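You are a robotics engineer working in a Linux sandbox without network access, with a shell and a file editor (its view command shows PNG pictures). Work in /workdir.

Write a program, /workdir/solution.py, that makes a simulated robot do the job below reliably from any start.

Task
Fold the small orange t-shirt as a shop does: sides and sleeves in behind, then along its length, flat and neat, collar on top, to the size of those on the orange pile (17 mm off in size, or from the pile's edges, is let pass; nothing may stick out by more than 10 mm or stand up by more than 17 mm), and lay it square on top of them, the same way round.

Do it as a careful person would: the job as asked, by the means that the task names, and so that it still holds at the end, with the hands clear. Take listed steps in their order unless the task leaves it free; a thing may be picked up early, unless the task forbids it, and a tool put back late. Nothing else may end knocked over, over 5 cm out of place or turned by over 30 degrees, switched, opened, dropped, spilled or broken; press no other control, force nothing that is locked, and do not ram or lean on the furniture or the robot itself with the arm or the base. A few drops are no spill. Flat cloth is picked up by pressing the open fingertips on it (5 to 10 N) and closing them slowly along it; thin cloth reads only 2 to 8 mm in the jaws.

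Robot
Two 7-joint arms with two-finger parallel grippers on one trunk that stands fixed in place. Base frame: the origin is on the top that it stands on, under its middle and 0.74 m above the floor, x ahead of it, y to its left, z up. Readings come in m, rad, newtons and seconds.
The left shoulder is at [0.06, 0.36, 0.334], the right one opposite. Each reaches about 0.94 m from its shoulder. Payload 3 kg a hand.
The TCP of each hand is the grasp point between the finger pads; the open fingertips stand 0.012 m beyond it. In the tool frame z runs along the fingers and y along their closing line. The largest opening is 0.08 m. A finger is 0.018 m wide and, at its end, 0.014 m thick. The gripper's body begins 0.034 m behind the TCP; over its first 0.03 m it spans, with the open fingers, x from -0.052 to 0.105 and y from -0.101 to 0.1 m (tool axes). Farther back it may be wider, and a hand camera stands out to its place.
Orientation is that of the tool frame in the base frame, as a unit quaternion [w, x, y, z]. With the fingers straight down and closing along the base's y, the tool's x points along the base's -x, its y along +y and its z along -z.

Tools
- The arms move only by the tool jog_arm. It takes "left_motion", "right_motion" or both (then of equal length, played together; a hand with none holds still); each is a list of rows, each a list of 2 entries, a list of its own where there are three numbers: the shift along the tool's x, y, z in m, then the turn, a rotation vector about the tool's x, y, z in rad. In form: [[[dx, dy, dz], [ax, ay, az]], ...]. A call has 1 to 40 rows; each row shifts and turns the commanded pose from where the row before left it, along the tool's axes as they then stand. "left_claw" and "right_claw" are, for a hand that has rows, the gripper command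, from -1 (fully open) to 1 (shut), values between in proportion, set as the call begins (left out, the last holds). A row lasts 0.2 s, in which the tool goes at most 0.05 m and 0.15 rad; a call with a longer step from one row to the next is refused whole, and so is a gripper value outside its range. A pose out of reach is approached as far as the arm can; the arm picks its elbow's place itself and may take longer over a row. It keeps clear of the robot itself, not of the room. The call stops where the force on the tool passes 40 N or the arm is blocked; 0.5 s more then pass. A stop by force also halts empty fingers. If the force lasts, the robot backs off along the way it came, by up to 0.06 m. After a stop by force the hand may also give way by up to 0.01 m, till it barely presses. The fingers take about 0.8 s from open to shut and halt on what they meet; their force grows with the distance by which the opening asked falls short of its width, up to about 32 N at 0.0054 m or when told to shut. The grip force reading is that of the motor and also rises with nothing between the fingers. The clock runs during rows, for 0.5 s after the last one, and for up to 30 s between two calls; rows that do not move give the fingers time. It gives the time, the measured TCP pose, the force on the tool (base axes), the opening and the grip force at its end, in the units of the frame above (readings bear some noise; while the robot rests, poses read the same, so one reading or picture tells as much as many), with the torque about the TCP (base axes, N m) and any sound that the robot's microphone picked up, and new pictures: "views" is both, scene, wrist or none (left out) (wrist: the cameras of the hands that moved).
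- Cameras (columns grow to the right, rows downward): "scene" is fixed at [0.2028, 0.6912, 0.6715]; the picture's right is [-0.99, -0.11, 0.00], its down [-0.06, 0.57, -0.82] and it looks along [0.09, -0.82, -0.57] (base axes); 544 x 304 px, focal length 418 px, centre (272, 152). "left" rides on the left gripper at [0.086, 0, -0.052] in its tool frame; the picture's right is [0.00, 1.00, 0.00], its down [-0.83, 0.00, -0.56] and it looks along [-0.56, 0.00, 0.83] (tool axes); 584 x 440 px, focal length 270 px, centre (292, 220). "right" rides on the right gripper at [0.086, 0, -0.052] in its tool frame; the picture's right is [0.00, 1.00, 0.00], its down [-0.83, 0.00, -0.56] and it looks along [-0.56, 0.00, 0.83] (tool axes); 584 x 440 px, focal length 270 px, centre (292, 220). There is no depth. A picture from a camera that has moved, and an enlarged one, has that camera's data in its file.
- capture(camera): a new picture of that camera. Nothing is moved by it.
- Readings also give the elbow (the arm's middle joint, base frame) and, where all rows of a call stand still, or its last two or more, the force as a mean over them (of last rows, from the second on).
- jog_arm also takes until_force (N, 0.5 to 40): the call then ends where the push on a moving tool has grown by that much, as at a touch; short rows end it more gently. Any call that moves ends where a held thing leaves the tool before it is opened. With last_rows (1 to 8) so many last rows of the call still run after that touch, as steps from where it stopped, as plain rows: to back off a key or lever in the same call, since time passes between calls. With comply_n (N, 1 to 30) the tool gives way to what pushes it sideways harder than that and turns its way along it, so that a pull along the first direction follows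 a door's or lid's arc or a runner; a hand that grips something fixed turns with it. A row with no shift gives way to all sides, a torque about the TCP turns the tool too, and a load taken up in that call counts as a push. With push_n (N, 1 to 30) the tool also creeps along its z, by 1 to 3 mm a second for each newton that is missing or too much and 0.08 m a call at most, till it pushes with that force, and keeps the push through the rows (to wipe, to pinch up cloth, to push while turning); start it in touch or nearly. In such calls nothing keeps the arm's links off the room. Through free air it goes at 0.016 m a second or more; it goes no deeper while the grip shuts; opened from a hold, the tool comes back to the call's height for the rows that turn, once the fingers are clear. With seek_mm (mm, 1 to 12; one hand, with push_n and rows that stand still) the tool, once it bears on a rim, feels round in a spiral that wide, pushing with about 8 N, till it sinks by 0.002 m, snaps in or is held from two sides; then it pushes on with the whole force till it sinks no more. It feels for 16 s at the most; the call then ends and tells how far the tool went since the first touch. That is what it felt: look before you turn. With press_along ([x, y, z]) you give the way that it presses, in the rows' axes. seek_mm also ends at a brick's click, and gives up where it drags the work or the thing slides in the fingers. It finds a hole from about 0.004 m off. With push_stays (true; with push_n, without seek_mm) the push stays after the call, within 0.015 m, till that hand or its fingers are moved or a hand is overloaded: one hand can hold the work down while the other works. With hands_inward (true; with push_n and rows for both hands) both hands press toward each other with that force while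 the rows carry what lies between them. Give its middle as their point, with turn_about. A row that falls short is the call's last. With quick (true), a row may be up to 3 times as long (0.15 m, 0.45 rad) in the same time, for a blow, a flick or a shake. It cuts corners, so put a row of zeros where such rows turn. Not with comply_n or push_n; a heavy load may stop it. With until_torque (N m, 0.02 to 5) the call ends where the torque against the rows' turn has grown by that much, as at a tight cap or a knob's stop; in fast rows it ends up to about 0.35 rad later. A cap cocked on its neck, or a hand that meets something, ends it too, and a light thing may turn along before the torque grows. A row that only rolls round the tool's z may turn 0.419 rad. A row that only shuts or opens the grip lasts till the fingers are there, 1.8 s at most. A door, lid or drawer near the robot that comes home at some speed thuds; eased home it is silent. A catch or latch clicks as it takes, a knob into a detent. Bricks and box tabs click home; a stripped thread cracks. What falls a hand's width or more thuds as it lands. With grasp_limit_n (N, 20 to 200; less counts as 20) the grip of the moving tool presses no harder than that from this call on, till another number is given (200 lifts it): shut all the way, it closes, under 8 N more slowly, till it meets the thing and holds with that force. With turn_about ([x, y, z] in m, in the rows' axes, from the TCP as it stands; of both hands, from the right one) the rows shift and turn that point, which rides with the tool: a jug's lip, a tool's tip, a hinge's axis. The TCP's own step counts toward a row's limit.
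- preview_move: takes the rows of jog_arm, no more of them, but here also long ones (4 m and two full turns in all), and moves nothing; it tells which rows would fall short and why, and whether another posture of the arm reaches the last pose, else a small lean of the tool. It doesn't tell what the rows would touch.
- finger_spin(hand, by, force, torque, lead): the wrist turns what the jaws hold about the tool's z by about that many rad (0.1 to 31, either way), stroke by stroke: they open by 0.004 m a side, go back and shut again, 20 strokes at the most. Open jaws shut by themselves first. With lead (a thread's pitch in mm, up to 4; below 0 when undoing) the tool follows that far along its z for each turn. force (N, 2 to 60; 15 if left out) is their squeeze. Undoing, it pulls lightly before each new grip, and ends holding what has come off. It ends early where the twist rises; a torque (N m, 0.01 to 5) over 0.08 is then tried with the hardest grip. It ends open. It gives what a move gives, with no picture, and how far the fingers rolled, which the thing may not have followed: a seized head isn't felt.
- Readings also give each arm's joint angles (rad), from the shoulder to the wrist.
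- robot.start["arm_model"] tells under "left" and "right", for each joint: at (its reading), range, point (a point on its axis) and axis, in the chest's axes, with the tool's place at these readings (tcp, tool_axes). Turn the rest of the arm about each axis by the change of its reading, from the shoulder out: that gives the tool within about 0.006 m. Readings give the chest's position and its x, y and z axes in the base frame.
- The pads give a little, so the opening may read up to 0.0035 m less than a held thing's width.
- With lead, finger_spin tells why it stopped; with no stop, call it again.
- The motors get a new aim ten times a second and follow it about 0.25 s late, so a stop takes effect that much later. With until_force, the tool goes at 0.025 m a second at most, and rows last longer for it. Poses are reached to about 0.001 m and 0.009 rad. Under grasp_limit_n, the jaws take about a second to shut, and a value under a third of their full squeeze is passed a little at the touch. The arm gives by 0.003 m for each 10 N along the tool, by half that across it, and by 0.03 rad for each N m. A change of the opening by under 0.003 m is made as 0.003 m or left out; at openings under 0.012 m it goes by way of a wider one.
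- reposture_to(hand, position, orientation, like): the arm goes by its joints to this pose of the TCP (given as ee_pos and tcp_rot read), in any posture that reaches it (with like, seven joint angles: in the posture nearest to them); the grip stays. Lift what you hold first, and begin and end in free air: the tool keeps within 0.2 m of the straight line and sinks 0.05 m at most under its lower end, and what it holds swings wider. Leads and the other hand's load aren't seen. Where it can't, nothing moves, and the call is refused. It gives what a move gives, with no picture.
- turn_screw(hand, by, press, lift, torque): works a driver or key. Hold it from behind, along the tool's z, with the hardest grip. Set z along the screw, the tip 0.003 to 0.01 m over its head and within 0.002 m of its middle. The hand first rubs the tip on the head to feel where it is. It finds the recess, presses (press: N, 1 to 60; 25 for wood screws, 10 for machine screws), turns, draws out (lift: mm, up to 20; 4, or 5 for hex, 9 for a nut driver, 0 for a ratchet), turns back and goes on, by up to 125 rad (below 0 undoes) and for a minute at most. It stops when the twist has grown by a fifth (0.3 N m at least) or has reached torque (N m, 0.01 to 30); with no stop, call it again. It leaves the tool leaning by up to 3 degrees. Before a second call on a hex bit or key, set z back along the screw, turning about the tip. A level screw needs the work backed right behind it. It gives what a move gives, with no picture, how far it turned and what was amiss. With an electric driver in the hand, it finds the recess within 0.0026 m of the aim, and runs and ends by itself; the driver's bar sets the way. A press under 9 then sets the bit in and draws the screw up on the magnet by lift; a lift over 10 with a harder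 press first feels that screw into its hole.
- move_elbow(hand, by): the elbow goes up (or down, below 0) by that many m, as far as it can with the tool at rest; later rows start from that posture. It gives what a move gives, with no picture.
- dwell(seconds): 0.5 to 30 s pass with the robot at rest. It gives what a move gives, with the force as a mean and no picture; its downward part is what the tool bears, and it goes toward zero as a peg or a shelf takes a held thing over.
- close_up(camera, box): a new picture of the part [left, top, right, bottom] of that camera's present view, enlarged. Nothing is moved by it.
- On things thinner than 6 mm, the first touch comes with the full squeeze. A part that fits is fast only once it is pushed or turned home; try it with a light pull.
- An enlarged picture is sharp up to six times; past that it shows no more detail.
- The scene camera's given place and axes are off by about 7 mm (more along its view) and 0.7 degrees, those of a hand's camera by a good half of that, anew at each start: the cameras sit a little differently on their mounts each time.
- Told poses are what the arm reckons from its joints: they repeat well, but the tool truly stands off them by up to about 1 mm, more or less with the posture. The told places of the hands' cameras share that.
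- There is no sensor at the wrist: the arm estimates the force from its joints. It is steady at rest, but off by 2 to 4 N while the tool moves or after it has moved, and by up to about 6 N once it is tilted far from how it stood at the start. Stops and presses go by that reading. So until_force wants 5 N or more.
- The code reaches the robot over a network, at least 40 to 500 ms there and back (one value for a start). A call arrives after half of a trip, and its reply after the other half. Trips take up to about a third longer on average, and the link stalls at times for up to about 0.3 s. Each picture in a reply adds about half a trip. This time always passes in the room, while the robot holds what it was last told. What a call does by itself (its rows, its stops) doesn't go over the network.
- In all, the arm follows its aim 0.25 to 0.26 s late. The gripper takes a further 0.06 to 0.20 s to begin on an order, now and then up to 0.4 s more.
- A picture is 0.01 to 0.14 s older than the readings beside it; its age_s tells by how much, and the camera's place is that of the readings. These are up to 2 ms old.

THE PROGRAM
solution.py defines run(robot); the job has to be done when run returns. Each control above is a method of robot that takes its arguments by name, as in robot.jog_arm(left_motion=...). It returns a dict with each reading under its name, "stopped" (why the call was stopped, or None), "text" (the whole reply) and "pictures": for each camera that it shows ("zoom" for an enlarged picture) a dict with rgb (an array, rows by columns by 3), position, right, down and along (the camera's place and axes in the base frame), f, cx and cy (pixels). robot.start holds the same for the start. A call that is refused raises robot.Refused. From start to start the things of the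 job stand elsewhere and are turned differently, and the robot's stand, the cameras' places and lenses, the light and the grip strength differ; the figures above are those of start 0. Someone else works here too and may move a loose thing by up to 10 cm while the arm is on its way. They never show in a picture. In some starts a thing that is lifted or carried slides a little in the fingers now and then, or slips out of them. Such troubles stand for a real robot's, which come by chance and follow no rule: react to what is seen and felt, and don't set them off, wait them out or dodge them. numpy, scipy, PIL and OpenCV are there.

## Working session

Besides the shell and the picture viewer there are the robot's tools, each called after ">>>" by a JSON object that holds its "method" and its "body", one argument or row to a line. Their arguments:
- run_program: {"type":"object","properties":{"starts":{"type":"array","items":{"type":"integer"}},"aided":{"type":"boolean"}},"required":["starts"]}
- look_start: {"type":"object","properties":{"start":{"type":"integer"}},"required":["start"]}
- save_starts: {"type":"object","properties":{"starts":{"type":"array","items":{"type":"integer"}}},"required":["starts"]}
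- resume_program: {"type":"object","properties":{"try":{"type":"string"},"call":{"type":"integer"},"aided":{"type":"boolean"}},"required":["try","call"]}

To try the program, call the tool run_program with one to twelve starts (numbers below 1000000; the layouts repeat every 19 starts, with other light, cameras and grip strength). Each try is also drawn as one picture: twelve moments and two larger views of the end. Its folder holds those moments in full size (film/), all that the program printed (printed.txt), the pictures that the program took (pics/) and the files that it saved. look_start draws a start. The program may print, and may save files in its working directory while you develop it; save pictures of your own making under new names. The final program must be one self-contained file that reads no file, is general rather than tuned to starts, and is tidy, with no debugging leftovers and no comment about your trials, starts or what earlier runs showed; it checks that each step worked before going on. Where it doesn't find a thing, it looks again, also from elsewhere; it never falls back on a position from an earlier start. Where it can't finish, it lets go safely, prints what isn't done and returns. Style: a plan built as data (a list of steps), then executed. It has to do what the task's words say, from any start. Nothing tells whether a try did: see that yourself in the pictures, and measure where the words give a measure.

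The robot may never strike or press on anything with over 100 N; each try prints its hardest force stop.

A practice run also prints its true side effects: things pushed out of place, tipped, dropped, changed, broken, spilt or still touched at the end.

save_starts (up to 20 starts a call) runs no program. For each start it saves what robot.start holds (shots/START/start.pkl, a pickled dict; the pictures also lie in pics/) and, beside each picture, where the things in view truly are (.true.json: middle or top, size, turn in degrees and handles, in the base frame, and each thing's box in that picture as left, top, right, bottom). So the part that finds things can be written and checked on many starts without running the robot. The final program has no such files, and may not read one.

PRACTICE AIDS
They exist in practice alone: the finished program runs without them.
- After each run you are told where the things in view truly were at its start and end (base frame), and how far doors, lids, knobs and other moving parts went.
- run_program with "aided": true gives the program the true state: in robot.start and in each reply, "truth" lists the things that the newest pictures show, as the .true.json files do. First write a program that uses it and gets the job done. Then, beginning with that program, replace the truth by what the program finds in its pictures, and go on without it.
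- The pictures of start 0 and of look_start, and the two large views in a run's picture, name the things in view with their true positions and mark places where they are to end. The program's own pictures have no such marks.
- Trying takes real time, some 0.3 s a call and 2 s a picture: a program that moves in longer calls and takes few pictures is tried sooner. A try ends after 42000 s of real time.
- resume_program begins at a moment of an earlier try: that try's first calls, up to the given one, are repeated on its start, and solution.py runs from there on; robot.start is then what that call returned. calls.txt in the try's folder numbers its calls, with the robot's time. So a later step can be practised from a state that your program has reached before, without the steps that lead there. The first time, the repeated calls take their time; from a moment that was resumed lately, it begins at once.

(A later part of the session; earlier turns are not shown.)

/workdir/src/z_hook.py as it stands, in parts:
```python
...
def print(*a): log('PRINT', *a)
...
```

View /tmp/v.png

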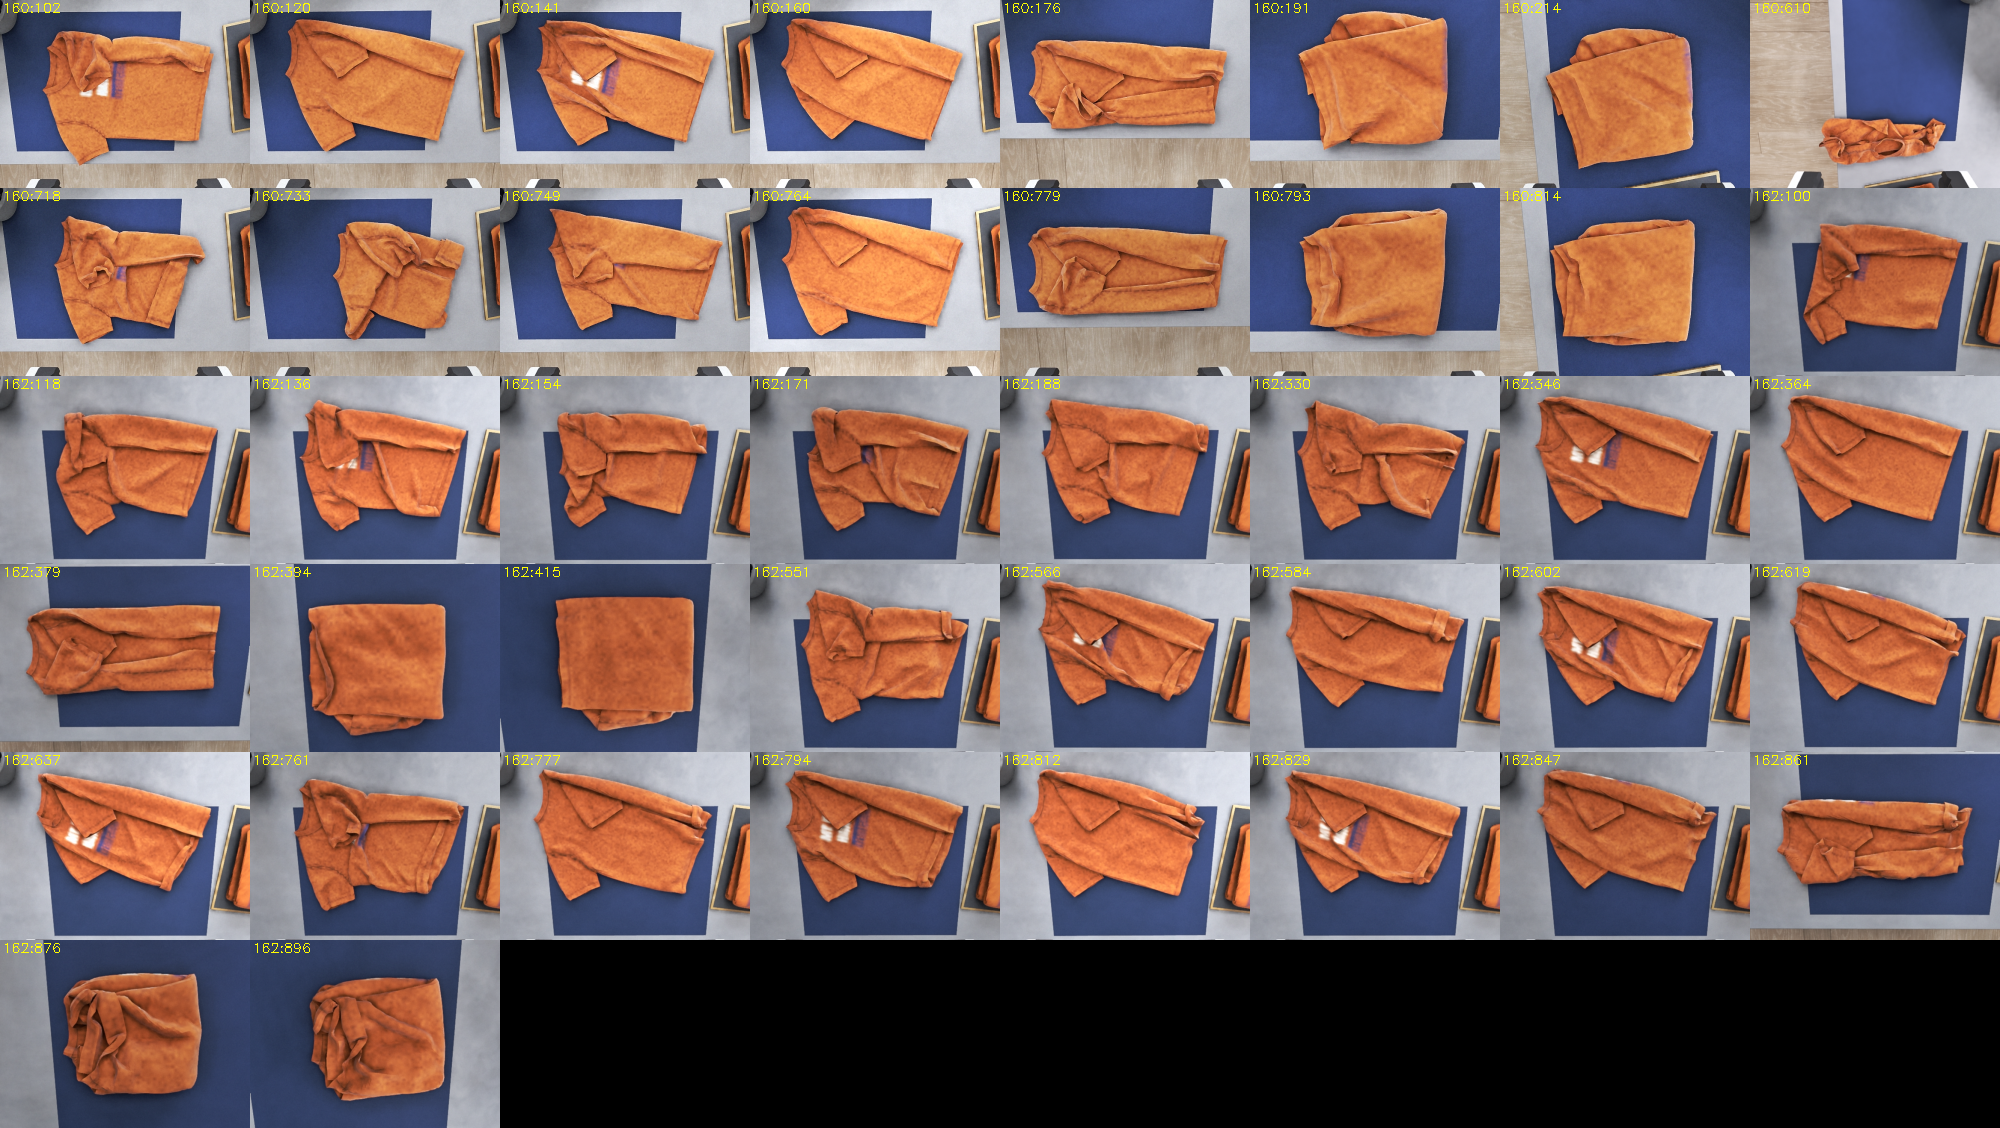

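View /tmp/v1.png

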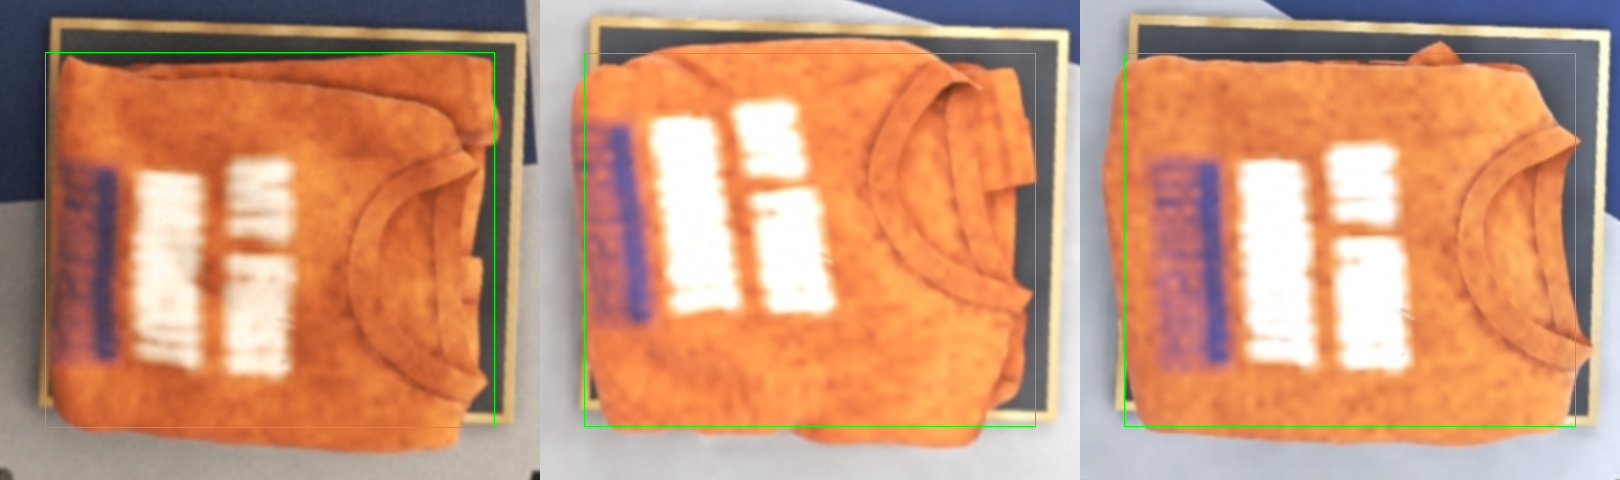

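```bash
cd /workdir && cmp solution.py /tmp/final_3.py && echo same && python3 -m py_compile solution.py && wc -l solution.py && grep -nE "open\(|truth|imwrite|\.save\(|pickle|np\.load|DEBUG|debug" solution.py; echo ---; grep -n "#" solution.py | head -60; echo ---; grep -n "print(" solution.py; echo ---; ls -d runs/066* ; cat dev/f1.py
```

```text
same
1457 solution.py
311:    def reopen(self, hands, opening):
331:            self.reopen(hands, 0.036)
342:            self.reopen(short, opening + 0.008)
1398:        rig.reopen([hand], max(rig.now[hand + "_grip_width"], 0.036))
---
30:# ---------------------------------------------------------------- geometry
109:# ---------------------------------------------------------------- the arms
162:    WRIST = 0.207                        # behind the TCP
163:    WRIST_REACH = (0.325, 0.76)          # from the shoulder
164:    CAMERA = point(0.086, 0.0, -0.052)   # in the tool frame
165:    CAMERA_PITCH = -23.0                 # keeps the fingers out of the middle of a top view
166:    NO_CLOTH = 0.0006                    # an opening under this
167:    SHUT = 0.016                         # ... and that of fingers shut on cloth
168:    SWING = 6                            # rows in which the hanging shirt swings to and fro
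174:        self.camera_error = {hand: np.zeros(3) for hand in HANDS}   # in the tool frame
393:# ---------------------------------------------------------------- seeing
395:GRID = 0.002                 # of the top views
397:PILE_RIM = 0.032             # height of the pile's outline
398:LAID_RIM = 0.060             # ... and of that of a shirt on it
399:CUFF = 0.089                 # length of a sleeve's end
401:Pile = namedtuple("Pile", "frame length width picture")  # frame: its middle, toward the collars
402:Edge = namedtuple("Edge", "offset slope wobble")         # a straight side in a frame
403:Cuff = namedtuple("Cuff", "tip way side")                # its edge runs to the left (1) or right (-1) of `way`
404:Laid = namedtuple("Laid", "ends sides summit face_up")   # overhangs, those of the sides with their places along
452:        least_red = np.where(red > 250, 0.1, 0.19)   # overexposed orange turns yellow
682:# ---------------------------------------------------------------- the job
684:LENGTH = 0.425               # the flat shirt, from hem to collar
685:HALF_BODY = 0.155            # ... from its middle to a side seam
686:HALF_SPAN = 0.25             # ... and to the tip of a sleeve
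687:SLEEVE_ALONG = 0.315         # from the hem to the tip of a sleeve
688:HEM_GRIP, SLEEVE_GRIP = 0.018, 0.315  # from the hem to the hands that hold one side
689:SHOULDER_IN = 0.175          # from the tip of a sleeve to where the side fold meets the shoulder
690:DIAGONAL = 0.52              # from the tip of a sleeve to the far corner of the hem
691:LEAST_HANG = 0.487           # of the shirt that is held by one of these
692:BITE = 0.027                 # of cloth from an edge that a pinch takes in
693:FOLD_BITE = 0.036            # ... and of the folded shirt, to get all its plies
694:PLEATED = 0.004              # the opening of fingers that hold a pleat of the hem
695:FOLD_ROUND = 0.009           # by which a side fold bulges beyond its line
696:HALF_HEM = 0.068             # from the folded shirt's middle to each of the hands that hold its hem
697:HALF_GRIP = 0.071            # ... and its fold
698:OVER_PILE = (11, 11)         # leans of the two hands above the pile
699:PILE_SIDES = 0.412           # length and width of a folded shirt together
700:PILE_X = (0.55, 0.59)        # where both hands reach the pile
701:SPREAD = 0.014               # by which the folded shirt widens while it hangs
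702:BOARD_HALF = 0.115           # of the board under the pile, across
703:COME_OPEN = 0.0135           # an overhang on the pile that is more than a bulge
704:HIGHEST = 0.081              # of the shirt on the pile, where it lies flat
705:TRAILING = 31                # the bearing in which the shirt is drawn out from the right hand
706:MOST_LAYINGS = 6             # of the spread shirt, before it is picked up anew
707:MOST_TIDYINGS = 6            # of the shirt on the pile
708:MOST_MISSES = 3              # pinches in vain, before a step is given up
709:MOST_SETBACKS = 40           # ... and steps in vain, before the job is
710:PATIENCE = 2700              # seconds after which a step is not tried again
711:REFOLDING = 1000             # seconds to allow for folding the shirt anew
727:        self.misses = 0              # pinches in vain in the present step
728:        self.table_edge = None       # y of the open edge
729:        self.clear_to = None         # x up to which the table is needed
730:        self.site = None             # hem's middle of the flat shirt, toward the collar
731:        self.strip_site = None       # the same once both sides are folded
733:        self.pushed = 0.0            # how far the board is from its own place
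734:        self.track = None            # the pile's angle there, which all pushes keep to
735:        self.lead = None             # the corner to pick up next if no sleeve's end shows
736:        self.by_cuff = False         # whether the shirt was picked up by a sleeve's end that showed
737:        self.hang = None             # from the right hand down to the shirt's lowest corner
738:        self.drawing_yaw = None      # of that hand, for this corner to trail
---
1348:        print("The shirt does not lie neatly on the pile and is folded anew.")
1437:    print("Not done:", "; ".join(step.name for step in steps))
1449:            print(f"Could not {step.name}: {setback}.")
1457:    print("The shirt lies folded on the pile." if job.neat else "Not done: the shirt does not lie square on the pile.")
---
runs/066_start155
runs/066_start156
runs/066_start157
runs/066_start158
runs/066_start159
runs/066_start160
runs/066_start161
runs/066_start162
runs/066_start163
runs/066_start164
runs/066_start166
runs/066_start170
# sheets for runs of the final build
import sys,glob,json,os,numpy as np,cv2
G={}; exec(''.join(open('/workdir/src/'+f).read() for f in('a_core.py','b_vision.py','c_job.py')),G); globals().update(G)
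np.set_printoptions(precision=3,suppress=True)
AX=turn(UP,45)
def load(f):
    d=json.load(open(f[:-4]+'.json')); d['rgb']=cv2.imread(f)[...,::-1].copy(); return Picture(d,AX)
def ortho(P,fr,z,a0,a1,h=0.125,g=0.001):
    ac,al=np.meshgrid(np.arange(-h,h,g),np.arange(a0,a1,g),indexing='ij')
    return View(P,fr.at(al[...,None],ac[...,None])+z*UP).rgb.copy()
def parse(run):
    fs=sorted(glob.glob(f'runs/{run}/pics/*_zoom.png')); Ps=[load(f) for f in fs]
    kinds=[]
    for P in Ps:
        z=P.position[2]; far=P.position[0]>0.45; kinds.append('pile' if abs(z-0.34)<0.004 and far else 'laid' if abs(z-0.36)<0.004 and far else 'flat' if abs(z-0.48)<0.004 else 'strip' if abs(z-0.42)<0.004 else 'packet' if abs(z-0.32)<0.004 else 'x')
    return fs,Ps,kinds
def getpile(Ps,kinds,upto):
    first=[P for P,k in zip(Ps,kinds) if k=='pile'][0]; p0=find_pile(first); scale=PILE_SIDES/(p0.length+p0.width)
    dz=(scale-1)*(first.position[2]-PILE_RIM)
    i=max(j for j in range(upto) if kinds[j]=='pile'); P=Ps[i]
    for Q in Ps: Q.position=Q.position+dz*UP
    return find_pile(P,p0.frame.angle)
if __name__=='__main__':
  rows=[]
  for run in sys.argv[1:]:
    run=run.split('/')[-1]; fs,Ps,kinds=parse(run)
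    L=[i for i,k in enumerate(kinds) if k=='laid']
    if not L: print(run,'no laid'); continue
    pile=getpile(Ps,kinds,L[0]); ims=[]
    def last(k,n=1): return [Ps[i] for i in range(L[0]) if kinds[i]==k][-n]
    for k,n,z,hh in (('flat',1,0.008,0.27),('strip',1,0.01,0.24),('packet',2,0.018,0.135),('packet',1,0.018,0.135)):
        P=last(k,n); sh=find_shirt(P,pile if k!='packet' else None,level(P.position),z); c=(sh.points.min(0)+sh.points.max(0))/2
        ang=180 if (k,n)!=('packet',1) else 270
        im=ortho(P,Frame(point(*c),ang),z,-hh,hh,0.18 if k=='flat' else 0.135); ims.append(cv2.resize(im,(int(im.shape[1]*270/im.shape[0]),270)))
    for i in L[-2:]:
        im=ortho(Ps[i],pile.frame,0.064,-0.145,0.145,0.135)
        cv2.rectangle(im,(int(145-pile.length*500),int(135-pile.width*500)),(int(145+pile.length*500),int(135+pile.width*500)),(0,255,0),1); ims.append(im)
    for a,b in zip(L[::2],L[1::2]):
        f=find_laid([Ps[a],Ps[b]],pile); print(run,os.path.basename(fs[a]),'ends',f.ends,'sides',np.array(f.sides).ravel(),'summit',np.array(pile.frame.local(f.summit)),f.summit[2].round(3),f.face_up,'pile',np.array(pile[1:3]))
        pass
    row=np.hstack([im[:270] for im in ims]); cv2.putText(row,run,(3,12),0,0.45,(255,255,0)); rows.append(row)
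  w=min(r.shape[1] for r in rows); cv2.imwrite('/tmp/v.png',np.vstack([r[:,:w] for r in rows])[...,::-1])
```

```bash
cd /workdir && for r in runs/066_*; do echo "== $r: $(tail -n 1 $r/printed.txt) [$(wc -l < $r/printed.txt) lines]"; head -n -1 $r/printed.txt | sort | uniq -c; done; ls runs/066_start158; timeout 500 python3 dev/f1.py runs/066_start155 runs/066_start156 runs/066_start157 runs/066_start158 runs/066_start159 runs/066_start160 runs/066_start161 runs/066_start163 runs/066_start164 runs/066_start166 runs/066_start170; python3 - <<'E'
import cv2,numpy as np
im=cv2.imread('/tmp/v.png'); print(im.shape)
t=[im[i*270:(i+1)*270,-290:] for i in range(im.shape[0]//270)]
n=[155,156,157,158,159,160,161,163,164,166,170]
t=[cv2.putText(cv2.resize(x,None,fx=1.4,fy=1.4),str(k),(4,18),0,0.6,(255,255,255),2) for x,k in zip(t,n)]
while len(t)%4: t.append(np.zeros_like(t[0]))
cv2.imwrite('/tmp/v_end.png',np.vstack([np.hstack(t[i:i+4]) for i in range(0,len(t),4)]))
E
```

```text
== runs/066_start155: The shirt lies folded on the pile. [1 lines]
== runs/066_start156: The shirt lies folded on the pile. [1 lines]
== runs/066_start157: The shirt lies folded on the pile. [1 lines]
== runs/066_start158: The shirt lies folded on the pile. [1 lines]
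== runs/066_start159: The shirt lies folded on the pile. [1 lines]
== runs/066_start160: The shirt lies folded on the pile. [9 lines]
      1 Could not take the folded shirt by its fold: the folded shirt measures 0.223 by 0.207 m.
      7 Could not take the other sleeve: the left hand does not hold the hem's corner.
== runs/066_start161: The shirt lies folded on the pile. [1 lines]
== runs/066_start162: Not done: the shirt does not lie square on the pile. [7 lines]
      1 Could not take it by the hem and the shoulder: its length is off.
      1 Could not take the corner of its hem: the right hand does not hold a sleeve's end.
      1 Could not take the folded shirt by its fold: the folded shirt measures 0.218 by 0.206 m.
      1 Could not take the other side: it lies face up, the sleeve is not spread.
      2 Could not take the other sleeve: the left hand does not hold the hem's corner.
== runs/066_start163: The shirt lies folded on the pile. [1 lines]
== runs/066_start164: The shirt lies folded on the pile. [1 lines]
== runs/066_start166: The shirt lies folded on the pile. [1 lines]
== runs/066_start170: The shirt lies folded on the pile. [1 lines]
calls.txt
film
film.png
pics
printed.txt
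solution.py
066_start155 205_zoom.png ends [-0.001  0.002] sides [ 0.057 -0.     0.042  0.01 ] summit [-0.084  0.002] 0.078 True pile [0.224 0.187]
066_start155 215_zoom.png ends [-0.001  0.002] sides [0.073 0.001 0.037 0.009] summit [-0.076  0.004] 0.076 True pile [0.224 0.187]
066_start155 225_zoom.png ends [-0.002  0.002] sides [0.075 0.001 0.037 0.008] summit [-0.082  0.012] 0.079 True pile [0.224 0.187]
066_start156 204_zoom.png ends [-0.002 -0.001] sides [ 0.016  0.007  0.019 -0.002] summit [-0.04   0.028] 0.078 True pile [0.226 0.186]
066_start157 197_zoom.png ends [-0.009  0.005] sides [-0.002 -0.001  0.05   0.001] summit [-0.076  0.008] 0.079 True pile [0.225 0.186]
066_start158 246_zoom.png ends [ 0.004 -0.001] sides [-0.005  0.006  0.043  0.007] summit [-0.064  0.034] 0.078 True pile [0.225 0.186]
066_start159 205_zoom.png ends [ 0.006 -0.003] sides [0.061 0.001 0.054 0.003] summit [-0.042  0.04 ] 0.084 True pile [0.225 0.187]
066_start159 214_zoom.png ends [ 0.006 -0.003] sides [ 0.061 -0.     0.056  0.004] summit [0.036 0.006] 0.082 True pile [0.225 0.187]
066_start160 841_zoom.png ends [ 0.004 -0.008] sides [-0.066  0.002 -0.017  0.005] summit [0.03 0.01] 0.084 True pile [0.225 0.186]
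066_start160 851_zoom.png ends [ 0.004 -0.008] sides [-0.067  0.002 -0.012  0.005] summit [-0.044  0.022] 0.081 True pile [0.225 0.186]
066_start160 860_zoom.png ends [ 0.004 -0.008] sides [-0.067  0.002 -0.014  0.006] summit [0.036 0.04 ] 0.082 True pile [0.225 0.186]
066_start161 204_zoom.png ends [0.009 0.003] sides [0.042 0.002 0.027 0.005] summit [-0.054  0.02 ] 0.083 True pile [0.225 0.186]
066_start161 213_zoom.png ends [0.009 0.004] sides [0.043 0.003 0.027 0.005] summit [-0.022  0.014] 0.079 True pile [0.225 0.186]
066_start163 200_zoom.png ends [0.006 0.002] sides [ 0.028  0.008 -0.058  0.001] summit [-0.014  0.04 ] 0.085 True pile [0.226 0.186]
066_start163 218_zoom.png ends [0.006 0.001] sides [ 0.026  0.007 -0.049  0.001] summit [0.004 0.034] 0.085 True pile [0.226 0.186]
066_start163 227_zoom.png ends [ 0.006 -0.003] sides [ 0.026  0.007 -0.062  0.002] summit [-0.026  0.038] 0.082 True pile [0.226 0.186]
066_start164 211_zoom.png ends [0.002 0.003] sides [ 0.02   0.006 -0.002  0.003] summit [-0.032  0.03 ] 0.082 True pile [0.226 0.186]
066_start164 221_zoom.png ends [0.002 0.002] sides [ 0.02   0.007 -0.     0.004] summit [-0.044  0.028] 0.079 True pile [0.226 0.186]
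066_start166 204_zoom.png ends [0.002 0.008] sides [ 0.048  0.002 -0.005  0.004] summit [-0.072  0.04 ] 0.08 True pile [0.226 0.186]
066_start170 212_zoom.png ends [-0.001 -0.001] sides [-0.003  0.007 -0.076  0.004] summit [ 0.008 -0.022] 0.082 True pile [0.226 0.187]
066_start170 230_zoom.png ends [-0.001 -0.002] sides [ 0.004  0.008 -0.076  0.003] summit [-0.034  0.044] 0.08 True pile [0.226 0.187]
066_start170 242_zoom.png ends [-0.001 -0.002] sides [-0.012  0.007 -0.078  0.004] summit [-0.03   0.042] 0.079 True pile [0.226 0.187]
(2970, 2005, 3)
```

View /tmp/v_end.png

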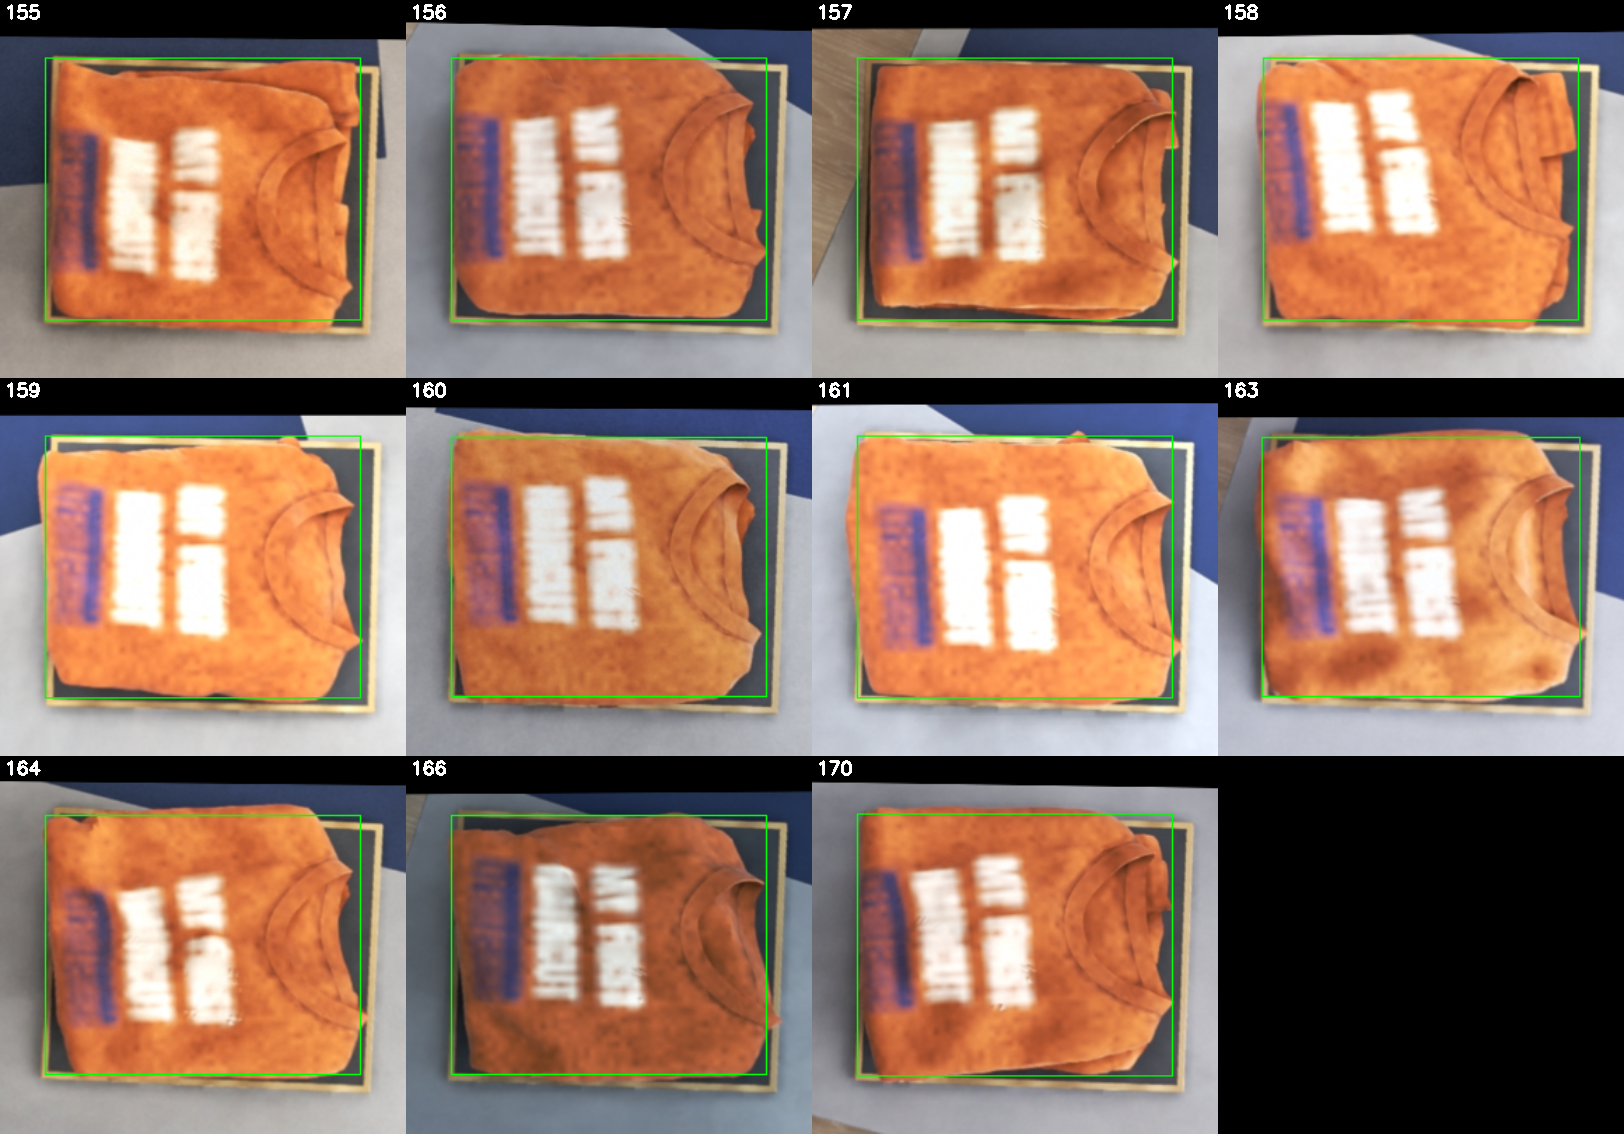

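```bash
cd /workdir && for r in runs/066_*; do cmp -s solution.py $r/solution.py && echo -n "same " || echo -n "DIFF "; done; echo; grep -n "HIGHEST" solution.py; sed -n '/^def find_laid/,/^# ----/p' solution.py; ls shots | head -3; cat $(ls shots/*/pics/*scene*.true.json | head -1) | head -c 1500
```

```text
same same same same same same same same same same same same 
704:HIGHEST = 0.081              # of the shirt on the pile, where it lies flat
1333:    hump = laid.summit[2] - HIGHEST
def find_laid(pictures, pile):
    """How the shirt lies on the pile, by pictures from above the pile's left and right side."""
    outlines = [np.array(pile.frame.local(find_shirt(picture, None, pile.frame.origin, LAID_RIM).points))
                for picture in pictures]
    ends = np.mean([(-along.min(), along.max()) for along, _ in outlines], 0) - pile.length / 2
    sides = [(along[side * across > (side * across).max() - 0.004].mean(), (side * across).max() - pile.width / 2)
             for side, (along, across) in zip((-1, 1), outlines)]
    top = find_top(pictures, pile)
    highest = ndimage.uniform_filter(top.points[..., 2], 7).argmax()
    return Laid(ends, sides, top.points.reshape(-1, 3)[highest], top.print_share(top.seen) > 0.08)


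# ---------------------------------------------------------------- the job
0
1
10
{"time_s": 0.0, "things": [{"name": "small orange t-shirt", "centre": [0.178, 0.033, 0.022], "corners": [[0.259, -0.044, 0.015], [0.252, 0.094, 0.016], [0.089, 0.099, 0.01], [0.119, -0.082, 0.005]], "top_z": 0.065, "own_corners": [[0.227, 0.007, 0.003], [0.171, 0.033, 0.002], [0.208, 0.097, 0.001], [0.114, -0.072, 0.002]], "lies_open": 0.22, "neck": [0.122, 0.048, 0.002], "box": [267, 192, 362, 261]}, {"name": "folded orange t-shirt", "centre": [0.448, 0.304, 0.037], "size": [0.189, 0.229, 0.021], "yaw": 57.0, "tilt": 0, "foot_top_z": [0.027, 0.048], "box": [89, 260, 218, 304]}, {"name": "folded orange t-shirt", "centre": [0.432, 0.303, 0.016], "size": [0.189, 0.229, 0.021], "yaw": 54.0, "tilt": 0, "foot_top_z": [0.004, 0.028]}, {"name": "shirt board", "centre": [0.441, 0.303, 0.003], "size": [0.23, 0.28, 0.006], "yaw": 55.0, "tilt": 0, "foot_top_z": [0.0, 0.006], "box": [150, 251, 227, 304]}]}
```

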